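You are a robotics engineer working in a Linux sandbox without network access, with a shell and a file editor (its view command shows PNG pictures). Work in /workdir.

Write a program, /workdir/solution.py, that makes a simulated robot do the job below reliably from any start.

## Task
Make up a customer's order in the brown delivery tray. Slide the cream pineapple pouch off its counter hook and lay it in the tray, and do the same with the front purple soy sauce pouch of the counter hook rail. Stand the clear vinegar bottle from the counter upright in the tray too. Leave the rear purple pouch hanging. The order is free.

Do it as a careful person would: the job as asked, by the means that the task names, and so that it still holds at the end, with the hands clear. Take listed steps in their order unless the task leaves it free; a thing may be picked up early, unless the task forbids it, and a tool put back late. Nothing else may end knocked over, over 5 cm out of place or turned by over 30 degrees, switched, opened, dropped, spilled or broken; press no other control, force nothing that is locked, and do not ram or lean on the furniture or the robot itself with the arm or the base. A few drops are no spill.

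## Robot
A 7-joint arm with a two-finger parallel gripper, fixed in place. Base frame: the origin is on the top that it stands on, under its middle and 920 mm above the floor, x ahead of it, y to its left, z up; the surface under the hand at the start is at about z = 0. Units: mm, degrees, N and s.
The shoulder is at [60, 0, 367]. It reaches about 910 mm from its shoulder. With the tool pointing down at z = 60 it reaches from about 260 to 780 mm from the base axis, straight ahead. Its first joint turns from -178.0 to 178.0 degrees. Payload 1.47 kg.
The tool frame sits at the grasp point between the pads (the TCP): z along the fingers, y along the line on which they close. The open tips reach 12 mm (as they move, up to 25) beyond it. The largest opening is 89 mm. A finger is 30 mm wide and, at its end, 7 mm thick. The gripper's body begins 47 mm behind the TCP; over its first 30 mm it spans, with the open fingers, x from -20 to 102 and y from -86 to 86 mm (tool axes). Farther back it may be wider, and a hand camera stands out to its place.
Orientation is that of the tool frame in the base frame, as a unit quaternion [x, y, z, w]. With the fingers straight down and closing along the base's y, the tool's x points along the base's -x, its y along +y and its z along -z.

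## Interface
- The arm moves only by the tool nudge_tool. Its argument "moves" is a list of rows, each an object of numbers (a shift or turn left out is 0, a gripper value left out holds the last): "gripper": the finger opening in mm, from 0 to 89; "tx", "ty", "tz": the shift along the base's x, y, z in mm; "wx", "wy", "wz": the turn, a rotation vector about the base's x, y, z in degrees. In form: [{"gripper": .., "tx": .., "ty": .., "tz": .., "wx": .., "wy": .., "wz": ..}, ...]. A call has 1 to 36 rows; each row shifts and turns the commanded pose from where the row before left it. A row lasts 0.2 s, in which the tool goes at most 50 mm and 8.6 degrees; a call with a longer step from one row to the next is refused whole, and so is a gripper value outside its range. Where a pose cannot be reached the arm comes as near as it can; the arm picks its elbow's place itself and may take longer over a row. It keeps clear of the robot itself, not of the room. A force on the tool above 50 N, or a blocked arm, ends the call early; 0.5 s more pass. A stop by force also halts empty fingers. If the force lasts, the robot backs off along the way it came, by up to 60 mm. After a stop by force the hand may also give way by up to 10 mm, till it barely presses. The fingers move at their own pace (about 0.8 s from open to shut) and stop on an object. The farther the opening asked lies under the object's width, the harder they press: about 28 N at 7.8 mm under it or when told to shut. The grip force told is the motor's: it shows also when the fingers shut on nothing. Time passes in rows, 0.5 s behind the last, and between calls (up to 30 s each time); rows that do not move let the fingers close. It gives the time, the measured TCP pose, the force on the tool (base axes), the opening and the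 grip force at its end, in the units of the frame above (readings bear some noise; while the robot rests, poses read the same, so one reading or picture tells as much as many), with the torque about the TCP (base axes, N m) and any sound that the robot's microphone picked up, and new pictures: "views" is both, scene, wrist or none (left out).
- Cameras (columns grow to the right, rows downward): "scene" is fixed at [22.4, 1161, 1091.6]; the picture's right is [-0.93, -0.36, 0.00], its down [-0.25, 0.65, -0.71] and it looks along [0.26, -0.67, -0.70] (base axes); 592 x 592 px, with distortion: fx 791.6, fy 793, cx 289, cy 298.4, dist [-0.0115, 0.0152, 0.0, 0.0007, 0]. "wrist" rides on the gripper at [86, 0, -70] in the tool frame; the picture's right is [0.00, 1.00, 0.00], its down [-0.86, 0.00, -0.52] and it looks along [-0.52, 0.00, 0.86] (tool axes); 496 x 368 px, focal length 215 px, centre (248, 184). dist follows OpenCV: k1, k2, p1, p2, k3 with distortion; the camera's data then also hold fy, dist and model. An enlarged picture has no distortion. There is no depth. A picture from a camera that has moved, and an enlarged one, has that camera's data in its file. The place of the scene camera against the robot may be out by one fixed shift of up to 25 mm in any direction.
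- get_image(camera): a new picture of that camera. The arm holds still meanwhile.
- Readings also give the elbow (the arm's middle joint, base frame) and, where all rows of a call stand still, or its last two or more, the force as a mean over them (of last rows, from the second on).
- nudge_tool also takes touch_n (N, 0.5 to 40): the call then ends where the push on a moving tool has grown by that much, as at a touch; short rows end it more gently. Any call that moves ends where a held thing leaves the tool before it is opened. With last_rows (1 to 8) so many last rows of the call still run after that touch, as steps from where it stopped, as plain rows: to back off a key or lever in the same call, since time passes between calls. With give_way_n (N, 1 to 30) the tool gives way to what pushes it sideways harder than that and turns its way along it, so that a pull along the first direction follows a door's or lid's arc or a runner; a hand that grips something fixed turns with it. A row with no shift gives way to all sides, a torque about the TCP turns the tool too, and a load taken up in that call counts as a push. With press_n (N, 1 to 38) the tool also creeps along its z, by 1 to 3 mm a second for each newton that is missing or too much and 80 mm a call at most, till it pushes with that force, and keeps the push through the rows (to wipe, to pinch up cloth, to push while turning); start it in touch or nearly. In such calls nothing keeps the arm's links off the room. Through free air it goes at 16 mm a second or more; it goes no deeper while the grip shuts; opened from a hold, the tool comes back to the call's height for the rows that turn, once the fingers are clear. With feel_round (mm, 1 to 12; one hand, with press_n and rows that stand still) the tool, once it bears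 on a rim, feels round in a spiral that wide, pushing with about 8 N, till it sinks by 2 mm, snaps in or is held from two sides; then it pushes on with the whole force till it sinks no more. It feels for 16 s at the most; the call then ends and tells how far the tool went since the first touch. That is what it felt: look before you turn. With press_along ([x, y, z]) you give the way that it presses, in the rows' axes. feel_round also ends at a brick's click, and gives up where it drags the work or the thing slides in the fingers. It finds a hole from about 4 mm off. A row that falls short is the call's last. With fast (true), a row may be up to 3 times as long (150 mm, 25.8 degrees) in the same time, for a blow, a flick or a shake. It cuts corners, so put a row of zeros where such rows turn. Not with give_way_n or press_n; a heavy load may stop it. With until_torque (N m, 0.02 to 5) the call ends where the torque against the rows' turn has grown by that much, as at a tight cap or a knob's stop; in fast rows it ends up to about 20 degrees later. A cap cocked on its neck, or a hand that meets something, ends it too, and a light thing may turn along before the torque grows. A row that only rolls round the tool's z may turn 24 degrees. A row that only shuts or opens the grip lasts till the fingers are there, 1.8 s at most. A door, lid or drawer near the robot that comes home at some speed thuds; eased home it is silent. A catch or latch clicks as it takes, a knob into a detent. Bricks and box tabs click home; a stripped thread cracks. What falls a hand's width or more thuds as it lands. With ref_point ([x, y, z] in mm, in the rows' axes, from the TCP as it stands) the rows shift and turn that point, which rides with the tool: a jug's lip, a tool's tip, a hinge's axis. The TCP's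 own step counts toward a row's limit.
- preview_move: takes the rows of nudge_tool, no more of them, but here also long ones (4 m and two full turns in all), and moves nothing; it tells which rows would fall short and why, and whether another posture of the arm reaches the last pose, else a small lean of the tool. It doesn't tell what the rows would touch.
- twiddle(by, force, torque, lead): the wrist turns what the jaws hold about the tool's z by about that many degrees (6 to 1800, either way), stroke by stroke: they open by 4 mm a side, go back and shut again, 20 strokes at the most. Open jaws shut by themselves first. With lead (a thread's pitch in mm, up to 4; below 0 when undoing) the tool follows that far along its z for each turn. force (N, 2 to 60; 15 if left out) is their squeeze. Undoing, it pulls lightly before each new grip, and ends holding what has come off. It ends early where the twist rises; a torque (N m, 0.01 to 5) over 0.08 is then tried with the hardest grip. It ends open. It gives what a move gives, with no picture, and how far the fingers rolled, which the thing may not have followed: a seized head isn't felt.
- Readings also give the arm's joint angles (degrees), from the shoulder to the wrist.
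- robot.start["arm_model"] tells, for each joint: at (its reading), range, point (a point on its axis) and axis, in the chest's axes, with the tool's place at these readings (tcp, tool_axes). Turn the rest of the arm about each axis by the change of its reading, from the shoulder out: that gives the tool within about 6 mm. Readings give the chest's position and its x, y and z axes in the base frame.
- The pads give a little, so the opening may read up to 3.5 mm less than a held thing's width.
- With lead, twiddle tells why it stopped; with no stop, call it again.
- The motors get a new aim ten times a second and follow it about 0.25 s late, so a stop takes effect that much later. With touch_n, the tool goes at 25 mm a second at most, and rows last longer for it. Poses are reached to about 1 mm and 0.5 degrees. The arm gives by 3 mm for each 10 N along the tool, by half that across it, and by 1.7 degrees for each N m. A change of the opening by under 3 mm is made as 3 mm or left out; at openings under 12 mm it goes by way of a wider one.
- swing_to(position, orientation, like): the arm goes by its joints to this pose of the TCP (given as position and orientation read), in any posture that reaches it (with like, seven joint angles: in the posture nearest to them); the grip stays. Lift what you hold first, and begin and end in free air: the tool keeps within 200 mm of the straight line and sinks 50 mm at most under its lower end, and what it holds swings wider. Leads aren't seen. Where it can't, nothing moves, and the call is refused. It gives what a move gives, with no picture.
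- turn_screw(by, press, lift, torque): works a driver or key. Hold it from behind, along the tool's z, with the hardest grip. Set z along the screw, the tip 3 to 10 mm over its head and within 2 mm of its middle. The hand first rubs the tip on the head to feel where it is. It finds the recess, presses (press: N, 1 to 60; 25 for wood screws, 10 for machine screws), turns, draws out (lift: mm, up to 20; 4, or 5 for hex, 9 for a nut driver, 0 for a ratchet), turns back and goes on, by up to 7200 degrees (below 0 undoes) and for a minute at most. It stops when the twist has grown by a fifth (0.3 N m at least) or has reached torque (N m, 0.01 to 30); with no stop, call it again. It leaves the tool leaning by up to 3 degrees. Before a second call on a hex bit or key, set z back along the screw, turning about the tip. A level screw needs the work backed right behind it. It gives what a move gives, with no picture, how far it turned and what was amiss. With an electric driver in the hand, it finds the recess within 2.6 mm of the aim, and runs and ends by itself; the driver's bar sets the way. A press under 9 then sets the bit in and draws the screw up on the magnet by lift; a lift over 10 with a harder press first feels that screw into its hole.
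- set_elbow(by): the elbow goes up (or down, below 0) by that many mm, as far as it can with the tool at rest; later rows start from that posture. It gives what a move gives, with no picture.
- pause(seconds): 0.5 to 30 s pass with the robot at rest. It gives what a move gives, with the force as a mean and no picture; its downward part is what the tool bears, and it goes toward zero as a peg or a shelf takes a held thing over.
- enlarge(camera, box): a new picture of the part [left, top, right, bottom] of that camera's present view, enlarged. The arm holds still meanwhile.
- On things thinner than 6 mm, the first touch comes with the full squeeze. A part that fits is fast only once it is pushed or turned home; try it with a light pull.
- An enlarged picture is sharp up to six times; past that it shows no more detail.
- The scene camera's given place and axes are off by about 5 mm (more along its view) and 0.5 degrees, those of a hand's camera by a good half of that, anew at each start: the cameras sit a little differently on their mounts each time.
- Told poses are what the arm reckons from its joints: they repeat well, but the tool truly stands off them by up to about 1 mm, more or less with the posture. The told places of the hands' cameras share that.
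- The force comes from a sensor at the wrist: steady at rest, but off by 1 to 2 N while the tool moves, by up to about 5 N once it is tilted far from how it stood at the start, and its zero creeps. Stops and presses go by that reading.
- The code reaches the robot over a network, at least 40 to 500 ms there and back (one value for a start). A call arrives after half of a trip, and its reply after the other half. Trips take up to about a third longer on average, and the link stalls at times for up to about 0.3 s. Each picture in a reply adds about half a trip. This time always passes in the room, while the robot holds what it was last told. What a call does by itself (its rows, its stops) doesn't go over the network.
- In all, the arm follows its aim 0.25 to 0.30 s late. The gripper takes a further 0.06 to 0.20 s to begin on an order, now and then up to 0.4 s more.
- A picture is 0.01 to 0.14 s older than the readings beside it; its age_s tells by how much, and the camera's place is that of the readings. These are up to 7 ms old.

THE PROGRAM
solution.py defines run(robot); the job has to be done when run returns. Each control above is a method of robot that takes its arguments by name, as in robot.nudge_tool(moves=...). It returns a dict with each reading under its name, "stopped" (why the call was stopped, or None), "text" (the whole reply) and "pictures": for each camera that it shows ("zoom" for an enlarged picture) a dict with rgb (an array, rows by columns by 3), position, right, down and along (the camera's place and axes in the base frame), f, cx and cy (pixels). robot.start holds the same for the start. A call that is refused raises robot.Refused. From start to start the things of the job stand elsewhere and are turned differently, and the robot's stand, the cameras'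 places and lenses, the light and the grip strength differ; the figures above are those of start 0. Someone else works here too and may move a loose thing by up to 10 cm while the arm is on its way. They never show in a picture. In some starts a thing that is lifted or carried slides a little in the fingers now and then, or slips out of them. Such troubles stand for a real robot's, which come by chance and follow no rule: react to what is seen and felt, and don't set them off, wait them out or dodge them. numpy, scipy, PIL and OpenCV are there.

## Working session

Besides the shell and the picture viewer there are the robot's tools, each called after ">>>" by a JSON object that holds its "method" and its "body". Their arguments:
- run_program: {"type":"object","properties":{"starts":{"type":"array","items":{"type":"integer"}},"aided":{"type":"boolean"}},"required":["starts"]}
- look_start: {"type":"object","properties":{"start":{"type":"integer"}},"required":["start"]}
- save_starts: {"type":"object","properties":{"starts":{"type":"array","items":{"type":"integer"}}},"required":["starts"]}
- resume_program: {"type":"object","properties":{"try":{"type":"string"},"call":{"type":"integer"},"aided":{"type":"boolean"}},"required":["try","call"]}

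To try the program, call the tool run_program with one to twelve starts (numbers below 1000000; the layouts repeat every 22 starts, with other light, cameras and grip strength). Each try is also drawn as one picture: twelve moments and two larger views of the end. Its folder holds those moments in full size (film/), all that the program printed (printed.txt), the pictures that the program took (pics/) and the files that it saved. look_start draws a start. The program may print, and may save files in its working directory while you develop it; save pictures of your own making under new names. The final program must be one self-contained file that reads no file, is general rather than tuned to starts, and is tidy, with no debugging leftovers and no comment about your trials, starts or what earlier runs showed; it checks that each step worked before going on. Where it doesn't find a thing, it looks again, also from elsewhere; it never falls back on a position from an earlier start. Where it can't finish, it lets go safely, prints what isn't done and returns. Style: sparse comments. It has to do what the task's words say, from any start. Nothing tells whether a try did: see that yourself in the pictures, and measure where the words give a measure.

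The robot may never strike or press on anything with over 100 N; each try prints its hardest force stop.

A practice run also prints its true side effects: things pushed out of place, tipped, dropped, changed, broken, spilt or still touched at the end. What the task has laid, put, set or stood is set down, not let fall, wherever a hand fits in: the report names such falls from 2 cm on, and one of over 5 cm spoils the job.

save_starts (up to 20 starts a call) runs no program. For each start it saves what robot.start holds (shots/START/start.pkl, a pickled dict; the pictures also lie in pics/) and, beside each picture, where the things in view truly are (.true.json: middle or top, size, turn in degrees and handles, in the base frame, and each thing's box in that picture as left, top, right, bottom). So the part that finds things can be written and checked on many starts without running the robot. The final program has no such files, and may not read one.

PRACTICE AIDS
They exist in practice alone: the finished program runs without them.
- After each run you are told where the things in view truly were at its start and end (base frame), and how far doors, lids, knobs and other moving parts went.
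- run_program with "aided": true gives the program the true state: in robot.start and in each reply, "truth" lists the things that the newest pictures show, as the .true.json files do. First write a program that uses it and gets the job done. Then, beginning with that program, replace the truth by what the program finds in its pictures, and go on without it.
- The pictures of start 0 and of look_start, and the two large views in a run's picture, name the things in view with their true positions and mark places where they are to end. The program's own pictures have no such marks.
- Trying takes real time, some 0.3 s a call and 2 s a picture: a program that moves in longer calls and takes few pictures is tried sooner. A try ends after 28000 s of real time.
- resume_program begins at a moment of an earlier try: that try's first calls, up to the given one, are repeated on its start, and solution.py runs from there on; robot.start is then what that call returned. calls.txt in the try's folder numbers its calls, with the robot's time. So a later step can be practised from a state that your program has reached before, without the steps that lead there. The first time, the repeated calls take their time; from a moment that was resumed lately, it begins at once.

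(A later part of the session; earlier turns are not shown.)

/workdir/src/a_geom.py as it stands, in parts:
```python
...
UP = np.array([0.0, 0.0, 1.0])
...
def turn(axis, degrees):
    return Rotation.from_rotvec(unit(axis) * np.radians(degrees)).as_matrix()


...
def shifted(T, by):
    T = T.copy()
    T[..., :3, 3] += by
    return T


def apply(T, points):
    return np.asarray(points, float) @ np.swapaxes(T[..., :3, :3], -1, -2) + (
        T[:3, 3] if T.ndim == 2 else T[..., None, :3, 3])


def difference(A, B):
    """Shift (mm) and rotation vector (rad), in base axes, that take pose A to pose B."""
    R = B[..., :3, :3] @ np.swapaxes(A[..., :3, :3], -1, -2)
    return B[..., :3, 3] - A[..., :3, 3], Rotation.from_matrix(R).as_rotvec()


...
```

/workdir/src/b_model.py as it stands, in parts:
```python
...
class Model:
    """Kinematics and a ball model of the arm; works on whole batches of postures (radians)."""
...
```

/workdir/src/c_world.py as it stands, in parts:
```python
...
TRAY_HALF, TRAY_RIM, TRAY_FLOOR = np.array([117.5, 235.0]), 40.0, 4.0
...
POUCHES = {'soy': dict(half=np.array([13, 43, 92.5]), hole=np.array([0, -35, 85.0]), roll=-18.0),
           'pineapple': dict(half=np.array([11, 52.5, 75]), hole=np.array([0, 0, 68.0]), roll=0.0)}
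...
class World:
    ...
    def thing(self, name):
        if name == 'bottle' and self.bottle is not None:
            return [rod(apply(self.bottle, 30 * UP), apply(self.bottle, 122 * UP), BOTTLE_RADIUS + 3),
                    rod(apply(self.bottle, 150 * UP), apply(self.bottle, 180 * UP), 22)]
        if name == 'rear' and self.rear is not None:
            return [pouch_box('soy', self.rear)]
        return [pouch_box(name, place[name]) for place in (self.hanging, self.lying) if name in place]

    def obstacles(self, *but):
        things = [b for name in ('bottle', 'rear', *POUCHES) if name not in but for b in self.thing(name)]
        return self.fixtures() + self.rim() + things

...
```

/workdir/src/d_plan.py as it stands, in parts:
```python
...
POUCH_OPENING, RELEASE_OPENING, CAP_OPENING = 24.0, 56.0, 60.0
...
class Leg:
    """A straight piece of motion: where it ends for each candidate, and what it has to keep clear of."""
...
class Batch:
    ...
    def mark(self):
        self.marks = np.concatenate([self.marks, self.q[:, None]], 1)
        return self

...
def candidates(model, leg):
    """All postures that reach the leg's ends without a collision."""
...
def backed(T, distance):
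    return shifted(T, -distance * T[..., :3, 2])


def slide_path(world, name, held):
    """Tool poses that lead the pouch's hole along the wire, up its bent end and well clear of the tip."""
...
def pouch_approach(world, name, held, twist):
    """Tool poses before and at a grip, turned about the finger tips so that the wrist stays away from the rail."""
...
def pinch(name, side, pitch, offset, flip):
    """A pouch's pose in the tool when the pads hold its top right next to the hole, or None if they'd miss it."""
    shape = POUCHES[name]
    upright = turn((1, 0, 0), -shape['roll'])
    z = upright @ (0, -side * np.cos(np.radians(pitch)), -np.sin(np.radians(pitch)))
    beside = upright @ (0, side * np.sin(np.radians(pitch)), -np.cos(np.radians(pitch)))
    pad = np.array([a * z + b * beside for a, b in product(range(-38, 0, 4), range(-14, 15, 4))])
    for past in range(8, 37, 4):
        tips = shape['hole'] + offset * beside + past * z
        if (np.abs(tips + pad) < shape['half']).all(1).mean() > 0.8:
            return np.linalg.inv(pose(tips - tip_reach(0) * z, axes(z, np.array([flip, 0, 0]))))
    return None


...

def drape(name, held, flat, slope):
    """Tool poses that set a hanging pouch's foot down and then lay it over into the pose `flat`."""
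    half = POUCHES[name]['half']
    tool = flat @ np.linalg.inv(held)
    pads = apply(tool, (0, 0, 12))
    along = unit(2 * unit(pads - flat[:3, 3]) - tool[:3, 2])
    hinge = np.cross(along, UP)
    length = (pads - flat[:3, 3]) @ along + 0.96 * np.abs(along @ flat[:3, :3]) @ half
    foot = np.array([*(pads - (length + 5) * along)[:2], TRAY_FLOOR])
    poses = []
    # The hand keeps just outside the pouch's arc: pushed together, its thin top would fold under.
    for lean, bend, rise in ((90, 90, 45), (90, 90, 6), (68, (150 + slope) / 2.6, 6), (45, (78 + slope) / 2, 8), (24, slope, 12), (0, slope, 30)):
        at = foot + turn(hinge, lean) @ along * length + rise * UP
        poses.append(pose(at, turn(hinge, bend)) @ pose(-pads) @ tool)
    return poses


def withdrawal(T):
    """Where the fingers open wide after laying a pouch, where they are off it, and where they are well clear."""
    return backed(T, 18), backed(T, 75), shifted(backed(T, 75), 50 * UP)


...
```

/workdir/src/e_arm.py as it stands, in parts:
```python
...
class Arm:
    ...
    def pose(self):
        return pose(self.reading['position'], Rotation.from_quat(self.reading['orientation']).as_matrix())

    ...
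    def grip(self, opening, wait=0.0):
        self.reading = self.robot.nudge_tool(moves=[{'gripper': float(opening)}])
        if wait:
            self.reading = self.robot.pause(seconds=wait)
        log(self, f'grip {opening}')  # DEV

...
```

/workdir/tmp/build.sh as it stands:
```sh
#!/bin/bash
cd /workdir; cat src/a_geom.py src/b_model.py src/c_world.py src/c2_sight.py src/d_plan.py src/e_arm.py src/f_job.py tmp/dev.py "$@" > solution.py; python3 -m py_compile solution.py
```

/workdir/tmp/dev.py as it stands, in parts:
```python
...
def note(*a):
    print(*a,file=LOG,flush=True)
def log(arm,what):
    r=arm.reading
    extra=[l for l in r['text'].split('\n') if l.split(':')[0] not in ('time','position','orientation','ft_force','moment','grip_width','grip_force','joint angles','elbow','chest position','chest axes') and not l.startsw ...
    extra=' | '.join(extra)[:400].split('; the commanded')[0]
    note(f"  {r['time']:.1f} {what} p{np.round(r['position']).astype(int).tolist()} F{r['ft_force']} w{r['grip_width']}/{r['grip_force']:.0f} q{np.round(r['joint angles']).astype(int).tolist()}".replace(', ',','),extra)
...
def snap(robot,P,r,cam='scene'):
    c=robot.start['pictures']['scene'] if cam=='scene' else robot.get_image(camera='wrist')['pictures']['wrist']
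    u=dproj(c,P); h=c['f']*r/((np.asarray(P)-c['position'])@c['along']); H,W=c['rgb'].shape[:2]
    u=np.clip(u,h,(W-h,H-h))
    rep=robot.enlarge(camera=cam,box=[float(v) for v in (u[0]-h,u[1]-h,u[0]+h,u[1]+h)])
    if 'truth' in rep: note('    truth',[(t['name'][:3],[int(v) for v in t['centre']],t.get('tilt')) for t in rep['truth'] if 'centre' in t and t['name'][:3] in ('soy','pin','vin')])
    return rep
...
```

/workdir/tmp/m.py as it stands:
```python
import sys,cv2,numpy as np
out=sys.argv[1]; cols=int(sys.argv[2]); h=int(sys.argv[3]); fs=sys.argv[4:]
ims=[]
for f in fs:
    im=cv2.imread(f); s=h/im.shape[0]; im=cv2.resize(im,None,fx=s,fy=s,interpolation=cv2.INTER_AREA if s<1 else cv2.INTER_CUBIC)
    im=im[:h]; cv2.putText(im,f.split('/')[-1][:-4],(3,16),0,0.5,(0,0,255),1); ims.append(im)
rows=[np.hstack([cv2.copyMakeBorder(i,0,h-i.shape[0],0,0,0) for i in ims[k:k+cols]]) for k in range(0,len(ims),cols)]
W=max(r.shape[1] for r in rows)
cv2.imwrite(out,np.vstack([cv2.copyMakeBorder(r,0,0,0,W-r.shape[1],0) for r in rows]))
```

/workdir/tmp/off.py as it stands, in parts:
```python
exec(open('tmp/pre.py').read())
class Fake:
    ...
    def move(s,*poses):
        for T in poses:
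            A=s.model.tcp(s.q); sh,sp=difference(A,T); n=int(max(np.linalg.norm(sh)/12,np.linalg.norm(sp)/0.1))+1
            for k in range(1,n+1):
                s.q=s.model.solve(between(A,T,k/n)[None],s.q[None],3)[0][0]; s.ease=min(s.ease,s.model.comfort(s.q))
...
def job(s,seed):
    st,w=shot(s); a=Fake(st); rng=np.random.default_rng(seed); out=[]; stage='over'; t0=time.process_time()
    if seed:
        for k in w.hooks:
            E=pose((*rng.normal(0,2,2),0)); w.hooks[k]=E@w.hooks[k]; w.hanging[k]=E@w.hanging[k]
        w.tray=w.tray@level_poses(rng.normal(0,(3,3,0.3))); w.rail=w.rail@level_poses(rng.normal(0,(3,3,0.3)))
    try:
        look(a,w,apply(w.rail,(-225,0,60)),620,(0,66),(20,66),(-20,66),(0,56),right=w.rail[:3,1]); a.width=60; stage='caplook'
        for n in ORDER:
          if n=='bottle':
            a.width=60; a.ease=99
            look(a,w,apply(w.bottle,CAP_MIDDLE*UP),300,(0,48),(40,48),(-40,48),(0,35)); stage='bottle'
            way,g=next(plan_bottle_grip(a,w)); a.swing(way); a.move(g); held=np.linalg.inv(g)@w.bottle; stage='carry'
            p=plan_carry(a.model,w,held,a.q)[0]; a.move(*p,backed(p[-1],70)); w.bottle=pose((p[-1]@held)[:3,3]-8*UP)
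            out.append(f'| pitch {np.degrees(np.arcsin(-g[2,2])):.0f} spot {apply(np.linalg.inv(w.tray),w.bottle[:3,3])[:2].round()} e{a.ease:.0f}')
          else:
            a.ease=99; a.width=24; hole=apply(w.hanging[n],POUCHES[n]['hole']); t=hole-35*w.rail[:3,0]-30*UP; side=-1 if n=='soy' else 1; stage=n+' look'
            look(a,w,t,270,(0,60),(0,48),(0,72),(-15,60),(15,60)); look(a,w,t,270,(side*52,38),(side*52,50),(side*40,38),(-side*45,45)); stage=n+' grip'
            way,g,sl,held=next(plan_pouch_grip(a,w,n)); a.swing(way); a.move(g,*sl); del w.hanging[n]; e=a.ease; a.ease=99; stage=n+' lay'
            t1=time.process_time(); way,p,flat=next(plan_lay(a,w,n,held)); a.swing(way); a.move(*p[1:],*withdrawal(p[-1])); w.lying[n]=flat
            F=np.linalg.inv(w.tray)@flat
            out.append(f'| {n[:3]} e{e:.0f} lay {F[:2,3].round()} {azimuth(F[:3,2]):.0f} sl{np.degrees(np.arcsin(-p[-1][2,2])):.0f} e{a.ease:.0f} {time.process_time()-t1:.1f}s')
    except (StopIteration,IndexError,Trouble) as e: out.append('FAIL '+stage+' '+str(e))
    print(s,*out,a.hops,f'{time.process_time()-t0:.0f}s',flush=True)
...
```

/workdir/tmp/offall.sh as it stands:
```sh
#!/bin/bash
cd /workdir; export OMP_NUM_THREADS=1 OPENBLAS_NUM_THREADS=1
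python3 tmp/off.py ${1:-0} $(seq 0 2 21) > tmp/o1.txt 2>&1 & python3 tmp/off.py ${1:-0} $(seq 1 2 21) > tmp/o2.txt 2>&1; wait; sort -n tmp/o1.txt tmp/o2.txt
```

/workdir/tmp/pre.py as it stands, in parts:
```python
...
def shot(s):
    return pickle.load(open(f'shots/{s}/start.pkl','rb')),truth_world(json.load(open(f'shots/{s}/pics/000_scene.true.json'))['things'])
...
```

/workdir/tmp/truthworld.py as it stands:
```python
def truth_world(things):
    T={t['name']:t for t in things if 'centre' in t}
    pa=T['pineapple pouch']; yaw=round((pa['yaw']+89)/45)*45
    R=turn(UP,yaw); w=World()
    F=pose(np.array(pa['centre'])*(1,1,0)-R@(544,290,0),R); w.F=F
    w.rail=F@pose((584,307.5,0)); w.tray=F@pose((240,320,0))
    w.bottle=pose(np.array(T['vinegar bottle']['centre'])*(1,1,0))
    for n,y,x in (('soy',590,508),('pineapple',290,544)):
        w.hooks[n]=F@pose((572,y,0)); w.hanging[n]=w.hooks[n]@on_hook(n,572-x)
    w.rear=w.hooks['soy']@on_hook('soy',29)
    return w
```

View /workdir/tmp/v.png

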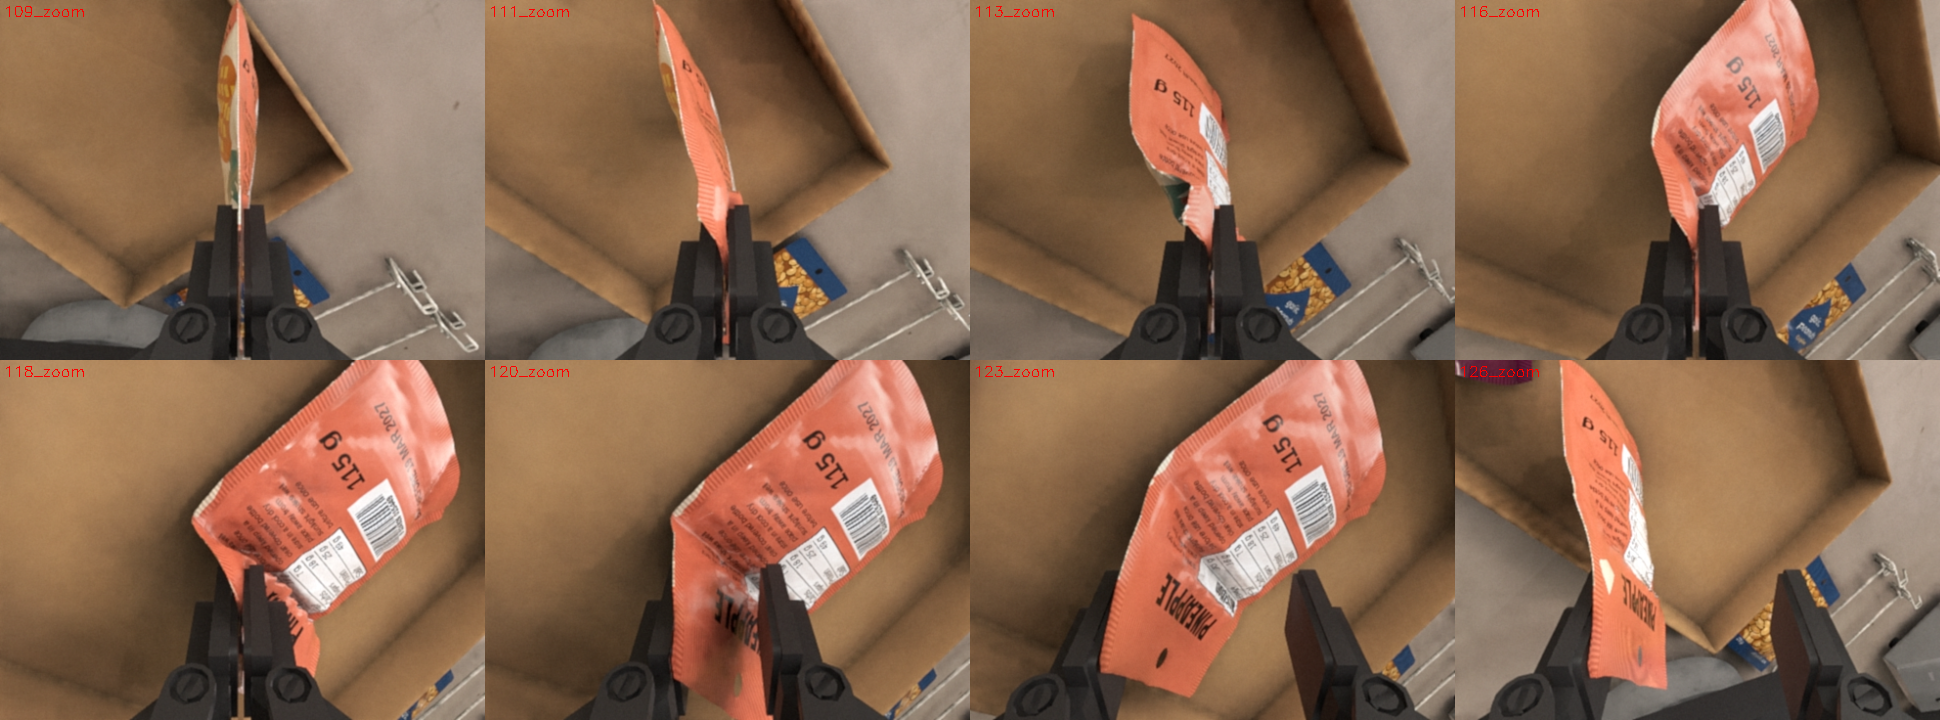

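```bash
cd /workdir && cat > tmp/x_stuck.py <<'E'
def run(robot):
    arm=Arm(robot)
    G=arm.pose; note(G)
    for d in (24,16,8,0,-8,-16,-24):
        arm.move(backed(G,d),step=8)
        ws=[]
        arm.reading=robot.nudge_tool(moves=[{'gripper':0.0}]); ws.append(arm.width)
        for k in range(3):
            arm.reading=robot.pause(seconds=1.0); ws.append(arm.width)
        note('depth',-d,ws,arm.reading['grip_force'],arm.reading['ft_force'])
        robot.enlarge(camera='wrist',box=[170,100,326,256])
        arm.grip(30,wait=0.5)
E
tmp/build.sh tmp/x_stuck.py
```

```text
(no output)
```

>>> {"method": "resume_program", "body": {"try": "015_start13", "call": 70}}

```text
start 13: the program ran to its end; ended at 182 s after 56 calls; force stops 0; side effects: hook c3 is still touched; pine pack is still touched; picture: runs/020_start13/film.png
truly, at the start (base frame, mm): soy sauce pouch middle [781.0, 63.0, 194.0], turned -134.0 degrees; delivery tray top [396.0, 57.0, 4.0], turned -45.0 degrees; pineapple pouch middle [590.0, -179.0, 216.0], turned -134.0 degrees; vinegar bottle middle [221.0, -407.0, 94.0], turned -12.0 degrees; third counter hook middle [549.0, -139.0, 294.0], turned -135.0 degrees; bottle cap middle [221.0, -407.0, 183.0], turned -12.0 degrees
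truly, at the end (base frame, mm): soy sauce pouch middle [451.0, 126.0, 13.0]; delivery tray top [396.0, 57.0, 4.0], turned -45.0 degrees; pineapple pouch middle [583.0, -182.0, 211.0]; vinegar bottle middle [475.0, 215.0, 98.0], turned 78.0 degrees; third counter hook middle [547.0, -141.0, 295.0], turned -135.0 degrees; first counter hook middle [761.0, 73.0, 294.0], turned -135.0 degrees; soy sauce pouch middle [806.0, 38.0, 192.0], turned -132.0 degrees; delivery tray middle [396.0, 57.0, 20.0], turned -45.0 degrees; bottle cap middle [475.0, 215.0, 187.0], turned 78.0 degrees
```

```bash
cd /workdir && grep -v " move \| grip " runs/020_start13/log.txt | cut -c1-110; python3 tmp/m.py tmp/v.png 7 240 $(ls runs/020_start13/pics/*zoom.png)
```

```text
[[   0.7    0.7    0.2  597. ]
 [   0.7   -0.5   -0.6 -153.3]
 [  -0.4    0.5   -0.8  279.2]
 [   0.     0.     0.     1. ]]
depth -24 [1.5, 1.5, 1.5, 1.5] 24.6 [-0.6, 1.0, 1.8]
depth -16 [1.5, 1.5, 1.5, 1.5] 24.8 [-0.9, 0.5, 2.4]
depth -8 [1.5, 1.5, 1.5, 1.5] 24.9 [0.7, 0.3, 2.4]
depth 0 [1.5, 1.5, 1.9, 1.5] 25.0 [0.4, 1.4, 4.2]
depth 8 [1.5, 1.5, 1.5, 1.5] 24.5 [0.0, 2.0, 1.9]
depth 16 [1.5, 1.5, 1.5, 1.5] 12.8 [0.3, 1.3, 1.5]
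depth 24 [1.5, 1.9, 1.5, 1.9] 16.8 [0.0, 1.8, 1.2]
```

View /workdir/tmp/v.png

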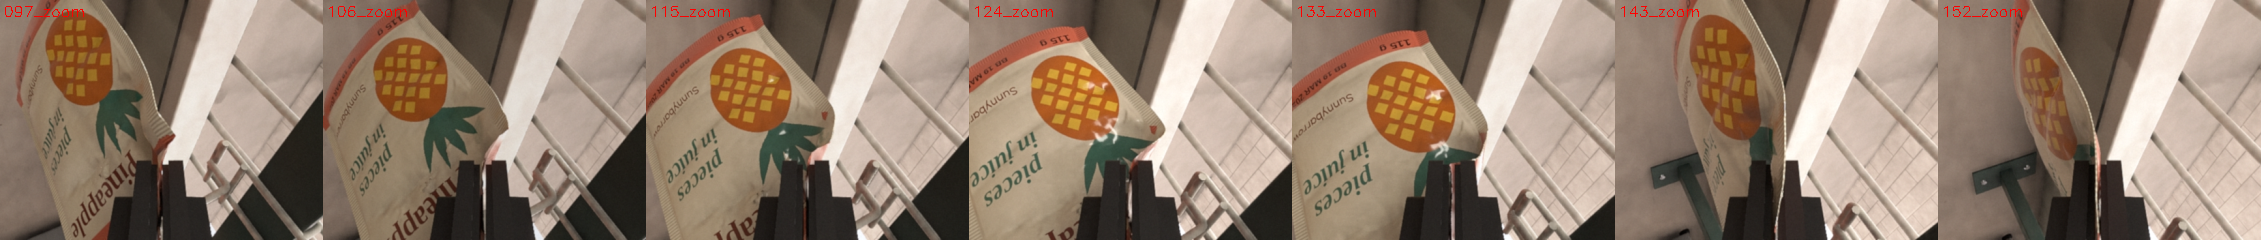

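```bash
cd /workdir && cat > tmp/x_stuck.py <<'E'
def run(robot):
    arm=Arm(robot); T=arm.pose
    def test(label):
        arm.move(backed(T,45),step=10); robot.enlarge(camera='wrist',box=[110,70,386,346]); log(arm,'film '+label); arm.move(T,step=10)
    def about(axis,deg): return pose(T[:3,3],turn(axis,deg)@T[:3,:3])
    arm.grip(89); arm.grip(56); test('open')
    arm.move(about(T[:3,2],25),about(T[:3,2],-25),T); test('roll')
    arm.move(shifted(T,20*T[:3,0]+10*UP),shifted(T,-20*T[:3,0]+10*UP),T); test('side')
    y=T[:3,1]*(1,1,0)
    arm.move(shifted(T,20*y),shifted(T,-20*y),T); test('along')
    arm.grip(0); arm.grip(56); test('regrip')
    arm.move(backed(T,-18),step=5,touch_n=8); arm.move(T); test('down')
E
tmp/build.sh tmp/x_stuck.py
```

```text
(no output)
```

>>> {"method": "resume_program", "body": {"try": "015_start13", "call": 90}}

```text
start 13: the program ran to its end; ended at 181 s after 27 calls; force stops 0; side effects: none; picture: runs/021_start13/film.png
truly, at the start (base frame, mm): soy sauce pouch middle [781.0, 63.0, 194.0], turned -134.0 degrees; delivery tray top [396.0, 57.0, 4.0], turned -45.0 degrees; pineapple pouch middle [590.0, -179.0, 216.0], turned -134.0 degrees; vinegar bottle middle [221.0, -407.0, 94.0], turned -12.0 degrees; third counter hook middle [549.0, -139.0, 294.0], turned -135.0 degrees; bottle cap middle [221.0, -407.0, 183.0], turned -12.0 degrees
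truly, at the end (base frame, mm): soy sauce pouch middle [451.0, 126.0, 13.0]; delivery tray top [396.0, 57.0, 4.0], turned -45.0 degrees; pineapple pouch middle [328.0, 27.0, 11.0]; vinegar bottle middle [475.0, 215.0, 98.0], turned 78.0 degrees; delivery tray middle [396.0, 57.0, 20.0], turned -45.0 degrees; peanut bag middle [141.0, -141.0, 10.0], turned -137.0 degrees; bottle cap middle [475.0, 215.0, 187.0], turned 78.0 degrees; spare hook middle [114.0, -221.0, 9.0], turned -9.0 degrees; coconut milk pouch middle [619.0, 301.0, 9.0], turned -129.0 degrees; third counter hook middle [548.0, -139.0, 295.0], turned -135.0 degrees; spare hook middle [55.0, -293.0, 9.0], turned -5.0 degrees
```

```bash
cd /workdir && python3 tmp/m.py tmp/v.png 6 250 $(ls runs/021_start13/pics/*zoom.png)
```

```text
(no output)
```

View /workdir/tmp/v.png

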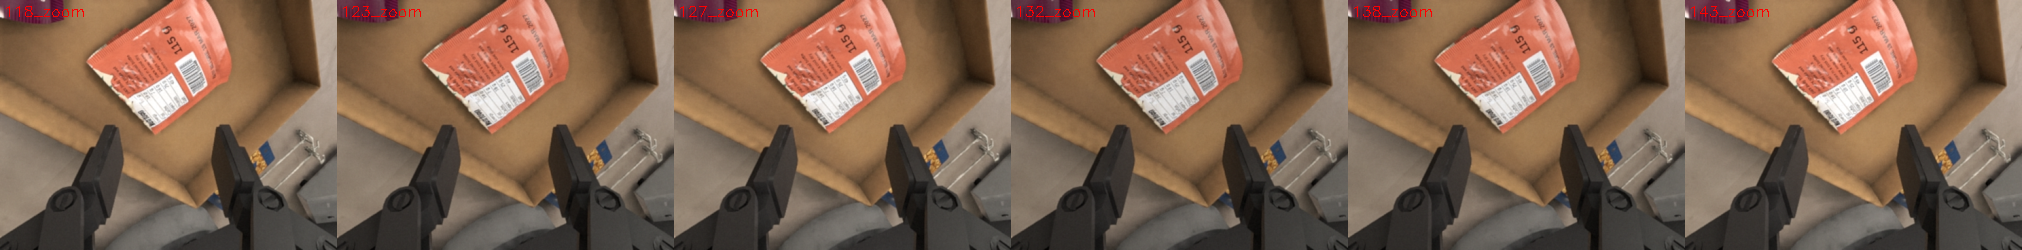

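```bash
cd /workdir && cat > tmp/x_stuck.py <<'E'
def run(robot):
    arm=Arm(robot); T=arm.pose
    for w in (62,68,74,80,85,89):
        arm.grip(w); robot.enlarge(camera='wrist',box=[90,60,350,320])
    arm.move(backed(T,45),step=10); robot.enlarge(camera='wrist',box=[160,60,320,220]); snap(robot,(325,25,15),90)
E
tmp/build.sh tmp/x_stuck.py
```

```text
(no output)
```

>>> {"method": "resume_program", "body": {"try": "015_start13", "call": 90}}

```text
start 13: the program crashed; ended at 154 s after 14 calls; force stops 0; side effects: pine pack is still touched; picture: runs/022_start13/film.png
truly, at the start (base frame, mm): soy sauce pouch middle [781.0, 63.0, 194.0], turned -134.0 degrees; delivery tray top [396.0, 57.0, 4.0], turned -45.0 degrees; pineapple pouch middle [590.0, -179.0, 216.0], turned -134.0 degrees; vinegar bottle middle [221.0, -407.0, 94.0], turned -12.0 degrees; third counter hook middle [549.0, -139.0, 294.0], turned -135.0 degrees; bottle cap middle [221.0, -407.0, 183.0], turned -12.0 degrees
truly, at the end (base frame, mm): soy sauce pouch middle [451.0, 126.0, 13.0]; delivery tray top [396.0, 57.0, 4.0], turned -45.0 degrees; pineapple pouch middle [315.0, 64.0, 44.0]; vinegar bottle middle [475.0, 215.0, 98.0], turned 78.0 degrees; delivery tray middle [396.0, 57.0, 20.0], turned -45.0 degrees; bottle cap middle [475.0, 215.0, 187.0], turned 78.0 degrees; peanut bag middle [141.0, -141.0, 10.0], turned -137.0 degrees; spare hook middle [114.0, -221.0, 9.0], turned -9.0 degrees; coconut milk pouch middle [619.0, 301.0, 9.0], turned -129.0 degrees; third counter hook middle [548.0, -139.0, 295.0], turned -135.0 degrees
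Traceback (most recent call last):
  File "solution.py", line 1224, in run
    arm.move(backed(T,45),step=10); robot.enlarge(camera='wrist',box=[160,60,320,220]); snap(robot,(325,25,15),90)
                                                                                        ~~~~^^^^^^^^^^^^^^^^^^^^^^
  File "solution.py", line 1206, in snap
    c=robot.start['pictures']['scene'] if cam=='scene' else robot.get_image(camera='wrist')['pictures']['wrist']
      ~~~~~~~~~~~~~~~~~~~~~~~^^^^^^^^^
KeyError: 'scene'
```

```bash
cd /workdir && python3 tmp/m.py tmp/v.png 4 380 $(ls runs/022_start13/pics/*zoom.png)
```

```text
(no output)
```

View /workdir/tmp/v.png

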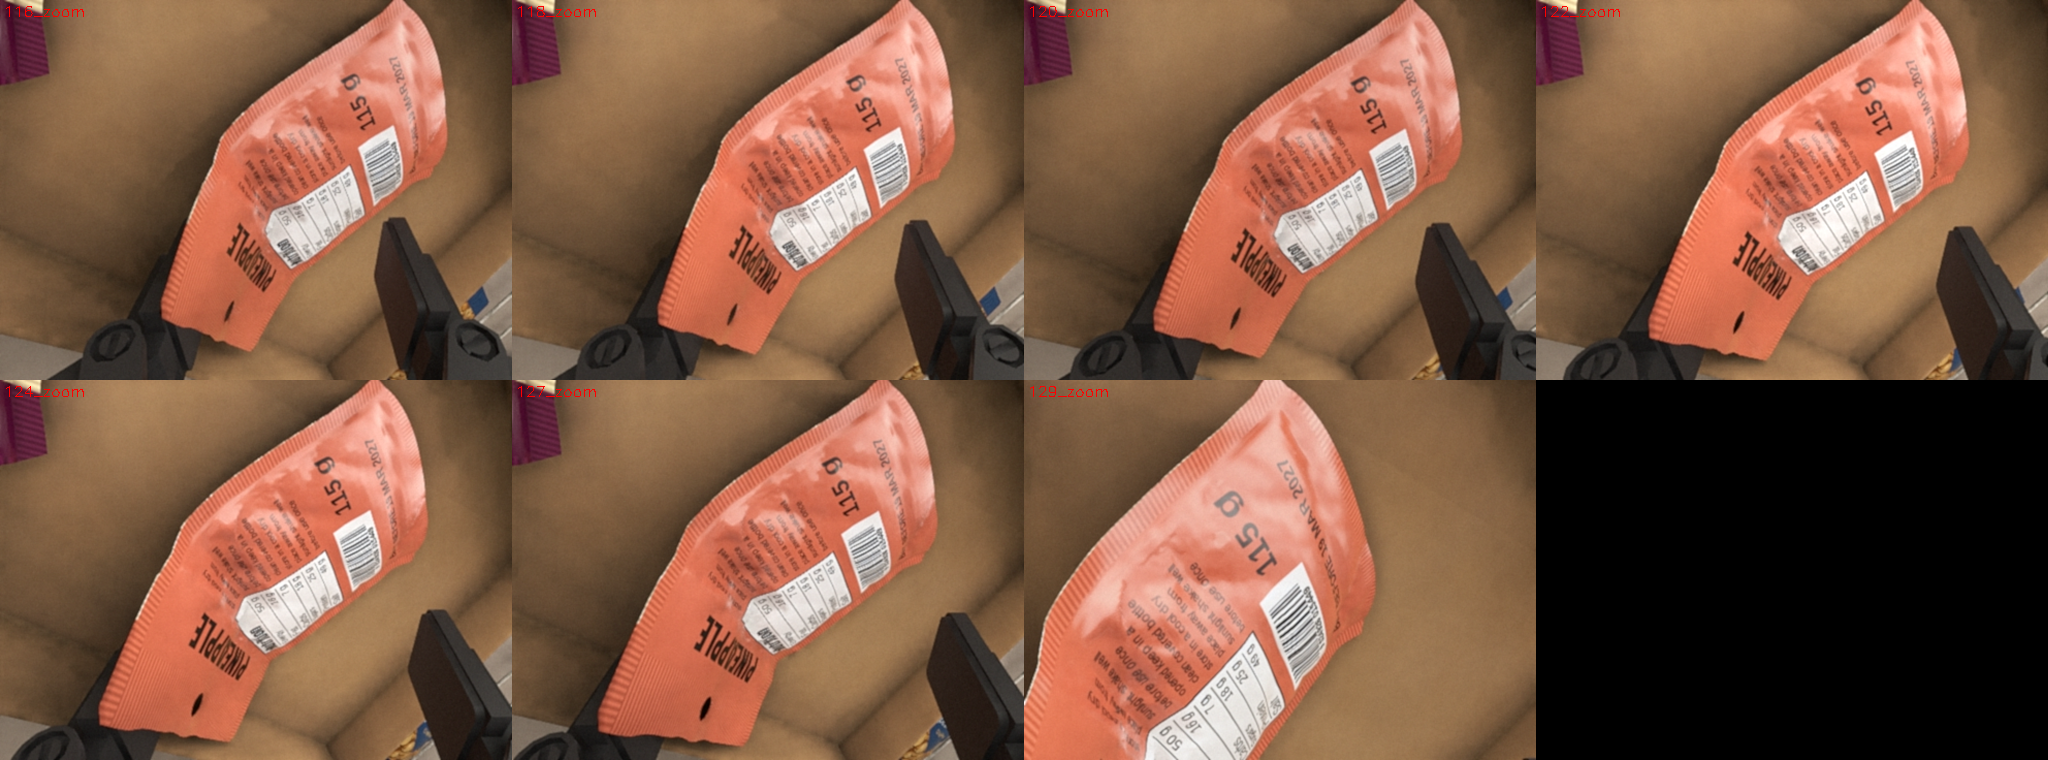

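```bash
cd /workdir && cat > tmp/x_lib.py <<'E'
def rebuild(arm,name,centre,az,end):
    best=(1e9,)
    for yaw in (az,az+180):
        for side,pitch,offset,flip,slope,f in product((-1,1),range(20,91,7),(27,35),(-1,1),(50,65,80),(1,-1)):
            flat=pose(centre,turn(UP,yaw)@turn((0,1,0),90*f))
            held=pinch(name,side,pitch,offset,flip)
            if held is None: continue
            p=drape(name,held,flat,slope); sh,sp=difference(arm.pose,p[0]); e=np.linalg.norm(sh)+100*np.linalg.norm(sp)+np.linalg.norm(p[-1][:3,3]-end)
            if e<best[0]: best=(e,held,flat,slope,p,(side,pitch,offset,flip))
    note(best[0],best[3],best[5]); note(apply(np.linalg.inv(best[1]),[(x,0,z) for x in (-15,15) for z in (25,-13)]))
    return best[1:5]
def drape2(name, held, flat, slope, last=30):
    half = POUCHES[name]['half']
    tool = flat @ np.linalg.inv(held)
    pads = apply(tool, (0, 0, 12))
    along = flat[:3,2]
    hinge = np.cross(along, UP)
    length = (pads - flat[:3, 3]) @ along + half[2]
    foot = np.array([*(pads - (length + 5) * along)[:2], TRAY_FLOOR])
    poses = []
    for lean, bend, rise in ((90, 90, 45), (90, 90, 4), (68, (150 + slope) / 2.6, 4), (45, (78 + slope) / 2, 6), (24, slope, 12), (0, slope, last)):
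        at = foot + turn(hinge, lean) @ along * length + rise * UP
        poses.append(pose(at, turn(hinge, bend)) @ pose(-pads) @ tool)
    return poses
E
cat > tmp/x_stuck.py <<'E'
def run(robot):
    arm=Arm(robot)
    held,flat,slope,path=rebuild(arm,'pineapple',(320.7,-19.9,15),120.09,(313,40,45))
    path=drape2('pineapple',held,flat,slope)
    def film():
        robot.enlarge(camera='wrist',box=[130,70,366,306]); log(arm,'film'+str(arm.reading['moment']))
    arm.move(path[0])
    for T in path[1:]:
        arm.move(T,step=12); film()
    loose,clear,away=withdrawal(path[-1])
    arm.grip(24); film(); arm.move(loose,step=8); arm.grip(56); film(); arm.move(clear,away,step=10); film()
E
tmp/build.sh tmp/x_lib.py tmp/x_stuck.py
```

```text
(no output)
```

>>> {"method": "resume_program", "body": {"try": "015_start13", "call": 84}}

```text
start 13: the program ran to its end; ended at 155 s after 18 calls; force stops 0; side effects: none; picture: runs/023_start13/film.png
truly, at the start (base frame, mm): soy sauce pouch middle [781.0, 63.0, 194.0], turned -134.0 degrees; delivery tray top [396.0, 57.0, 4.0], turned -45.0 degrees; pineapple pouch middle [590.0, -179.0, 216.0], turned -134.0 degrees; vinegar bottle middle [221.0, -407.0, 94.0], turned -12.0 degrees; third counter hook middle [549.0, -139.0, 294.0], turned -135.0 degrees; bottle cap middle [221.0, -407.0, 183.0], turned -12.0 degrees
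truly, at the end (base frame, mm): soy sauce pouch middle [451.0, 126.0, 13.0]; delivery tray top [396.0, 57.0, 4.0], turned -45.0 degrees; pineapple pouch middle [322.0, -9.0, 11.0]; vinegar bottle middle [475.0, 215.0, 98.0], turned 78.0 degrees; delivery tray middle [396.0, 57.0, 20.0], turned -45.0 degrees; bottle cap middle [475.0, 215.0, 187.0], turned 78.0 degrees; peanut bag middle [141.0, -141.0, 10.0], turned -137.0 degrees; coconut milk pouch middle [619.0, 301.0, 9.0], turned -129.0 degrees; third counter hook middle [548.0, -139.0, 295.0], turned -135.0 degrees; spare hook middle [114.0, -221.0, 9.0], turned -9.0 degrees
```

```bash
cd /workdir && grep "film" runs/023_start13/log.txt | cut -c1-90; python3 tmp/m.py tmp/v.png 8 230 $(ls runs/023_start13/pics/*zoom.png)
```

```text
  141.5 film[0.01,-0.08,0.0] p[385,-75,149] F[0.1,0.0,0.2] w1.5/25 q[27,8,-34,142,-10,50,-
  143.2 film[0.01,-0.04,0.0] p[360,-31,140] F[0.0,0.3,0.5] w1.5/25 q[33,2,-30,149,-20,46,-
  145.0 film[0.01,-0.07,0.04] p[337,8,114] F[0.0,0.8,0.8] w1.5/24 q[40,5,-25,154,-31,42,16
  146.5 film[0.07,-0.04,0.01] p[323,33,79] F[0.2,0.4,0.8] w1.5/24 q[45,14,-22,154,-34,38,3
  148.1 film[0.12,-0.04,0.01] p[318,42,44] F[0.1,0.1,1.5] w1.5/25 q[48,23,-22,152,-32,32,3
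  149.4 film[0.09,-0.02,0.0] p[318,42,44] F[0.1,0.3,1.5] w24.1/0 q[48,23,-22,152,-32,32,32
  151.9 film[0.0,0.0,-0.01] p[320,52,60] F[0.2,1.0,1.5] w55.9/0 q[48,19,-21,152,-31,36,31]
  155.0 film[0.04,-0.06,0.04] p[326,81,158] F[-0.3,0.6,1.4] w55.9/0 q[50,1,-18,149,-26,58,
```

View /workdir/tmp/v.png

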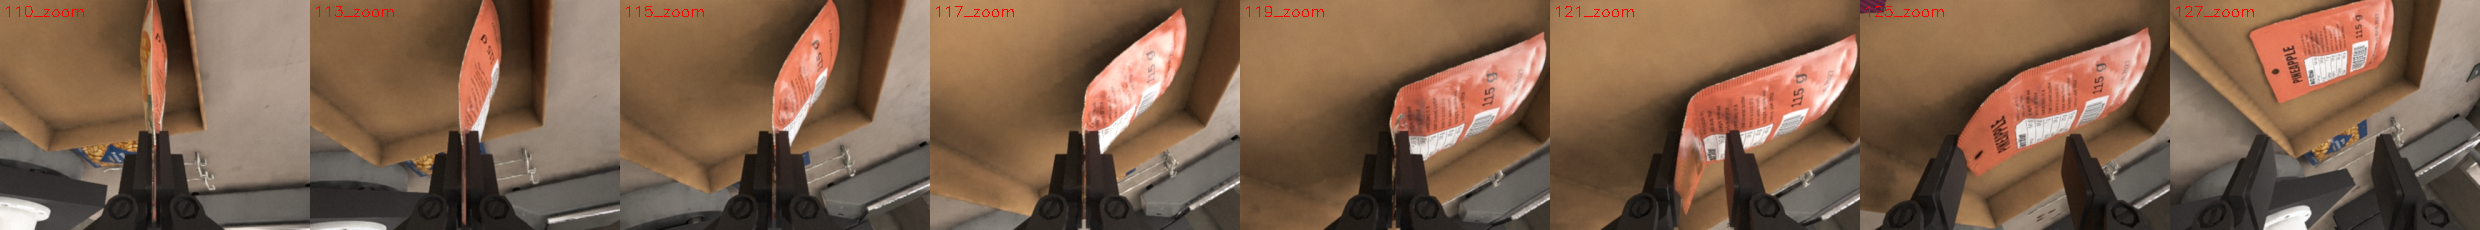

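```bash
cd /workdir && cp tmp/f_job_015.py src/f_job.py && python3 - <<'E'
s=open('src/d_plan.py').read()
a=s.index("def drape("); b=s.index("def withdrawal(")
s=s[:a]+'''def drape(name, held, flat, slope):
    """Tool poses that set a hanging pouch's foot down and then lay it over into the pose `flat`.

    It is bent only across its width and never pushed together: twisted or buckled, its top catches on a finger.
    """
    tool = flat @ np.linalg.inv(held)
    pads, along = apply(tool, (0, 0, 12)), flat[:3, 2]
    hinge = np.cross(along, UP)
    length = (pads - flat[:3, 3]) @ along + POUCHES[name]['half'][2]
    foot = np.array([*(pads - (length + 5) * along)[:2], TRAY_FLOOR])
    stages = ((90, 90, 45), (90, 90, 4), (68, (150 + slope) / 2.6, 4), (45, (78 + slope) / 2, 6), (24, slope, 12), (0, slope, 30))
    return [pose(foot + turn(hinge, lean) @ along * length + rise * UP, turn(hinge, bend)) @ pose(-pads) @ tool
            for lean, bend, rise in stages]


'''+s[b:]
open('src/d_plan.py','w').write(s)
s=open('tmp/off.py').read()
s=s.replace("""out.append(f'| {n[:3]} e{e:.0f} lay""","""out.append(f'| {n[:3]} phi{np.degrees(np.arccos(-held[2,2])):.0f} tip{np.linalg.inv(held)[1:3,3].round()} e{e:.0f} lay""")
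open('tmp/off.py','w').write(s)
E
tmp/offall.sh 0 | cut -d'|' -f1,3,4
```

```text
0 
1 
2 
3 
4 | soy phi11 tip[-7. 83.] e32 lay [  30. -105.] -75 sl75 e32 1.0s | pin phi14 tip[-27.  66.] e26 lay [  0. 120.] 0 sl73 e22 0.7s 13 4s
5 
6 
7 
8 
9 
10 
11 
12 
13 
14 
15 
16 
17 
18 
19 
20 
21 
```

```bash
cd /workdir && sort -n tmp/o1.txt tmp/o2.txt | cut -c1-200 | head -24
```

```text
0 | pitch 30 spot [-55. 172.] e16 FAIL soy lay  7 2s
1 | pitch 60 spot [-55. 172.] e22 FAIL soy lay  7 3s
2 | pitch 90 spot [-55. 172.] e29 FAIL soy lay  6 3s
3 | pitch 90 spot [-55. 172.] e18 FAIL soy lay  7 3s
4 | pitch 60 spot [ -55. -172.] e24 | soy phi11 tip[-7. 83.] e32 lay [  30. -105.] -75 sl75 e32 1.0s | pin phi14 tip[-27.  66.] e26 lay [  0. 120.] 0 sl73 e22 0.7s 13 4s
5 | pitch 60 spot [-55. 172.] e19 FAIL soy lay  7 3s
6 | pitch 90 spot [-55. 172.] e27 FAIL soy lay  6 4s
7 | pitch 90 spot [-55. 172.] e23 FAIL soy lay  6 3s
8 | pitch 90 spot [-55. 172.] e17 FAIL soy lay  7 3s
9 | pitch 90 spot [-55. 172.] e20 FAIL soy lay  6 3s
10 | pitch 30 spot [-55. 172.] e22 FAIL soy lay  7 3s
11 | pitch 75 spot [-55. 172.] e25 FAIL soy lay  7 3s
12 | pitch 90 spot [-55. 172.] e28 FAIL soy lay  6 3s
13 | pitch 90 spot [-55. 172.] e11 FAIL soy lay  6 3s
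14 | pitch 90 spot [-55. 172.] e27 FAIL soy lay  6 3s
15 | pitch 90 spot [-55. 172.] e23 FAIL soy lay  6 4s
16 | pitch 60 spot [-55. 172.] e18 FAIL soy lay  7 2s
17 | pitch 30 spot [-55. 172.] e25 FAIL soy lay  8 3s
18 | pitch 60 spot [-55. 172.] e23 FAIL soy lay  6 3s
19 | pitch 15 spot [-55. 172.] e27 FAIL soy lay  7 2s
20 | pitch 90 spot [-55. 172.] e16 FAIL soy lay  6 3s
21 | pitch 90 spot [-55. 172.] e28 FAIL soy lay  6 3s
```

```bash
cd /workdir && cat > tmp/grips.py <<'E'
exec(open('tmp/pre.py').read())
def feasible(s,name):
    st,world=shot(s); model=Model(st); world.bottle=None
    options=[];keys=[]
    for side, pitch, offset, flip in product((-1, 1), range(20, 91, 7), (27, 35), (-1, 1)):
        held = pinch(name, side, pitch, offset, flip)
        for twist in (0, 8, 16, 24, 32, 40) if held is not None else ():
            options.append((held, twist)); keys.append((side,pitch,offset,flip,twist))
    befores, grips = np.swapaxes([pouch_approach(world, name, *option) for option in options], 0, 1)
    slides = np.array([slide_path(world, name, held) for held, _ in options])
    rest, near = world.obstacles(name, 'rear'), world.thing('rear')
    batch = candidates(model, Leg(grips, POUCH_OPENING, rest, near)).mark()
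    batch.run(Leg(befores, POUCH_OPENING, rest, near)).mark().run(Leg(grips, POUCH_OPENING, rest, near))
    batch.run(*(Leg(slides[:, k], 2, rest, near, margin=0) for k in range(slides.shape[1])))
    out={}
    for i,sp,e in zip(batch.index,batch.spare,batch.ease):
        k=keys[i]; phi=round(np.degrees(np.arccos(-options[i][0][2,2])))
        out.setdefault((k[0],k[1],phi),[]).append((k[2],k[3],k[4],round(sp),round(e)))
    print('start',s,name)
    for k,v in sorted(out.items()): print('  ',k,sorted(set(x[:3] for x in v))[:8],max(x[3] for x in v),max(x[4] for x in v))
for s in (0,13,17,4): feasible(s,'soy')
for side,pitch in product((-1,1),range(20,91,7)):
    h=pinch('soy',side,pitch,27,1)
    if h is not None: print(side,pitch,round(np.degrees(np.arccos(-h[2,2]))),apply(np.linalg.inv(h),[(x,0,z) for x in (-15,15) for z in (25,-13)])[:,1:].round().tolist())
E
python3 tmp/grips.py
```

```text
start 0 soy
   (-1, 20, 88) [(27, -1, 8), (27, -1, 16), (27, -1, 32), (27, 1, 8), (27, 1, 16), (27, 1, 32), (35, -1, 8), (35, -1, 16)] 4 25
   (-1, 27, 81) [(27, -1, 8), (27, -1, 16), (27, -1, 24), (27, -1, 32), (27, 1, 8), (27, 1, 16), (27, 1, 24), (27, 1, 32)] 11 25
   (-1, 34, 74) [(27, -1, 0), (27, -1, 8), (27, -1, 16), (27, -1, 24), (27, -1, 32), (27, 1, 0), (27, 1, 8), (27, 1, 16)] 12 24
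   (-1, 41, 67) [(27, -1, 8), (27, -1, 16), (27, -1, 24), (27, 1, 8), (27, 1, 16), (27, 1, 24)] 4 22
start 13 soy
   (-1, 20, 88) [(27, -1, 8), (27, -1, 16), (27, -1, 32), (27, 1, 8), (27, 1, 16), (27, 1, 32), (35, -1, 8), (35, -1, 16)] 4 25
   (-1, 27, 81) [(27, -1, 8), (27, -1, 16), (27, -1, 24), (27, -1, 32), (27, 1, 8), (27, 1, 16), (27, 1, 24), (27, 1, 32)] 11 24
   (-1, 34, 74) [(27, -1, 0), (27, -1, 8), (27, -1, 16), (27, -1, 24), (27, -1, 32), (27, -1, 40), (27, 1, 0), (27, 1, 8)] 12 23
   (-1, 41, 67) [(27, -1, 8), (27, -1, 16), (27, -1, 24), (27, -1, 32), (27, 1, 8), (27, 1, 16), (27, 1, 24), (27, 1, 32)] 4 22
start 17 soy
   (-1, 20, 88) [(27, -1, 8), (27, -1, 16), (27, -1, 32), (27, 1, 8), (27, 1, 16), (27, 1, 32), (35, -1, 8), (35, -1, 16)] 4 25
   (-1, 27, 81) [(27, -1, 8), (27, -1, 16), (27, -1, 24), (27, 1, 8), (27, 1, 16), (27, 1, 24), (35, -1, 8), (35, -1, 16)] 11 25
   (-1, 34, 74) [(27, -1, 0), (27, -1, 8), (27, -1, 16), (27, -1, 24), (27, 1, 0), (27, 1, 8), (27, 1, 16), (27, 1, 24)] 12 24
   (-1, 41, 67) [(27, -1, 8), (27, -1, 16), (27, 1, 8), (27, 1, 16)] 4 19
start 4 soy
   (-1, 20, 88) [(27, -1, 8), (27, -1, 16), (27, -1, 32), (27, -1, 40), (27, 1, 8), (27, 1, 16), (27, 1, 32), (27, 1, 40)] 12 25
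   (-1, 27, 81) [(27, -1, 8), (27, -1, 16), (27, -1, 24), (27, -1, 32), (27, -1, 40), (27, 1, 8), (27, 1, 16), (27, 1, 24)] 11 25
   (-1, 34, 74) [(27, -1, 0), (27, -1, 8), (27, -1, 16), (27, -1, 24), (27, -1, 32), (27, -1, 40), (27, 1, 0), (27, 1, 8)] 12 25
   (-1, 41, 67) [(27, -1, 8), (27, -1, 16), (27, -1, 24), (27, -1, 32), (27, -1, 40), (27, 1, 8), (27, 1, 16), (27, 1, 24)] 4 25
   (1, 76, 4) [(27, -1, 16), (27, -1, 24), (27, -1, 32), (27, 1, 16), (27, 1, 24), (27, 1, 32), (35, -1, 32), (35, 1, 32)] 4 25
   (1, 83, 11) [(27, -1, 8), (27, -1, 16), (27, -1, 24), (27, -1, 32), (27, 1, 8), (27, 1, 16), (27, 1, 24), (27, 1, 32)] 10 25
   (1, 90, 18) [(27, -1, 8), (27, -1, 16), (27, -1, 24), (27, 1, 8), (27, 1, 16), (27, 1, 24), (35, -1, 0), (35, -1, 8)] 11 25
-1 20 88 [[-8.0, 42.0], [-46.0, 43.0], [-7.0, 72.0], [-45.0, 73.0]]
-1 27 81 [[-10.0, 39.0], [-47.0, 44.0], [-5.0, 68.0], [-43.0, 74.0]]
-1 34 74 [[-16.0, 36.0], [-52.0, 46.0], [-8.0, 65.0], [-44.0, 75.0]]
-1 41 67 [[-18.0, 32.0], [-53.0, 47.0], [-7.0, 60.0], [-42.0, 75.0]]
1 20 52 [[-34.0, 71.0], [-4.0, 94.0], [-15.0, 47.0], [14.0, 70.0]]
1 27 45 [[-32.0, 71.0], [-5.0, 98.0], [-11.0, 50.0], [16.0, 77.0]]
1 34 38 [[-30.0, 71.0], [-7.0, 101.0], [-7.0, 53.0], [17.0, 83.0]]
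1 41 31 [[-29.0, 72.0], [-9.0, 105.0], [-3.0, 57.0], [16.0, 89.0]]
1 48 24 [[-31.0, 66.0], [-15.0, 100.0], [-3.0, 53.0], [12.0, 88.0]]
1 55 17 [[-29.0, 62.0], [-18.0, 99.0], [-1.0, 54.0], [10.0, 90.0]]
1 62 10 [[-27.0, 63.0], [-20.0, 101.0], [3.0, 58.0], [9.0, 95.0]]
1 69 3 [[-24.0, 56.0], [-22.0, 94.0], [5.0, 55.0], [7.0, 93.0]]
1 76 4 [[-21.0, 58.0], [-24.0, 96.0], [9.0, 60.0], [6.0, 98.0]]
1 83 11 [[-17.0, 56.0], [-24.0, 93.0], [12.0, 62.0], [5.0, 99.0]]
1 90 18 [[-12.0, 54.0], [-24.0, 91.0], [16.0, 64.0], [4.0, 100.0]]
```

```bash
cd /workdir && sed -i 's/for past in range(8, 37, 4):/for past in range(8, 69, 4):/' src/d_plan.py && sed -i 's/product((-1, 1), range(20, 91, 7), (27, 35), (-1, 1))/product((1,), range(90, 147, 7), (25, 30, 35), (-1, 1))/; s/for s in (0,13,17,4)/for s in (0,13,17,4,1,2,3,5)/; s/product((-1,1),range(20,91,7))/product((1,),range(90,147,7))/; s/sorted(set(x\[:3\] for x in v))\[:8\]/sorted(set(x[0] for x in v)),sorted(set(x[1] for x in v)),sorted(set(x[2] for x in v))/' tmp/grips.py && python3 tmp/grips.py
```

```text
start 0 soy
   (1, 104, 32) [25, 30] [-1, 1] [8, 16, 24, 32] 7 10
   (1, 111, 39) [25, 30, 35] [-1, 1] [8, 16, 24, 32] 10 25
   (1, 118, 46) [25, 30, 35] [-1, 1] [8, 16, 24] 7 25
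   (1, 125, 53) [25, 30] [-1, 1] [16] 4 22
start 13 soy
   (1, 104, 32) [25, 30, 35] [-1, 1] [8, 16, 24, 32] 12 25
   (1, 111, 39) [25, 30, 35] [-1, 1] [8, 16, 24, 32] 10 25
   (1, 118, 46) [25, 30, 35] [-1, 1] [8, 16, 24] 7 25
   (1, 125, 53) [25, 30] [-1, 1] [16] 4 21
start 17 soy
start 4 soy
   (1, 90, 18) [25, 30, 35] [-1, 1] [0, 8, 16, 24] 11 25
   (1, 97, 25) [25, 30, 35] [-1, 1] [8, 16, 24] 12 25
   (1, 104, 32) [25, 30, 35] [-1, 1] [8, 16, 24, 32] 12 25
   (1, 111, 39) [25, 30, 35] [-1, 1] [8, 16, 24, 32] 10 25
   (1, 118, 46) [25, 30, 35] [-1, 1] [8, 16, 24] 7 25
   (1, 125, 53) [25, 30] [-1, 1] [16] 4 25
start 1 soy
   (1, 104, 32) [25, 30] [-1, 1] [8, 16, 24, 32] 7 10
   (1, 111, 39) [25, 30, 35] [-1, 1] [8, 16, 24, 32] 10 25
   (1, 118, 46) [25, 30, 35] [-1, 1] [8, 16, 24] 7 25
   (1, 125, 53) [25, 30] [-1, 1] [16] 4 22
start 2 soy
start 3 soy
   (1, 104, 32) [25, 30] [-1, 1] [8, 16, 24, 32] 7 10
   (1, 111, 39) [25, 30, 35] [-1, 1] [8, 16, 24, 32] 10 25
   (1, 118, 46) [25, 30, 35] [-1, 1] [8, 16, 24] 7 25
   (1, 125, 53) [25, 30] [-1, 1] [16] 4 22
start 5 soy
   (1, 104, 32) [25, 30] [-1, 1] [8, 16, 24, 32] 7 10
   (1, 111, 39) [25, 30, 35] [-1, 1] [8, 16, 24, 32] 10 25
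   (1, 118, 46) [25, 30, 35] [-1, 1] [8, 16, 24] 7 25
   (1, 125, 53) [25, 30] [-1, 1] [16] 4 22
1 90 18 [[-12.0, 54.0], [-24.0, 91.0], [16.0, 64.0], [4.0, 100.0]]
1 97 25 [[-7.0, 54.0], [-23.0, 88.0], [20.0, 66.0], [4.0, 101.0]]
1 104 32 [[-2.0, 54.0], [-22.0, 86.0], [24.0, 70.0], [4.0, 102.0]]
1 111 39 [[5.0, 55.0], [-19.0, 85.0], [28.0, 74.0], [4.0, 104.0]]
1 118 46 [[11.0, 58.0], [-17.0, 84.0], [32.0, 79.0], [4.0, 105.0]]
1 125 53 [[20.0, 58.0], [-10.0, 81.0], [38.0, 82.0], [8.0, 105.0]]
```

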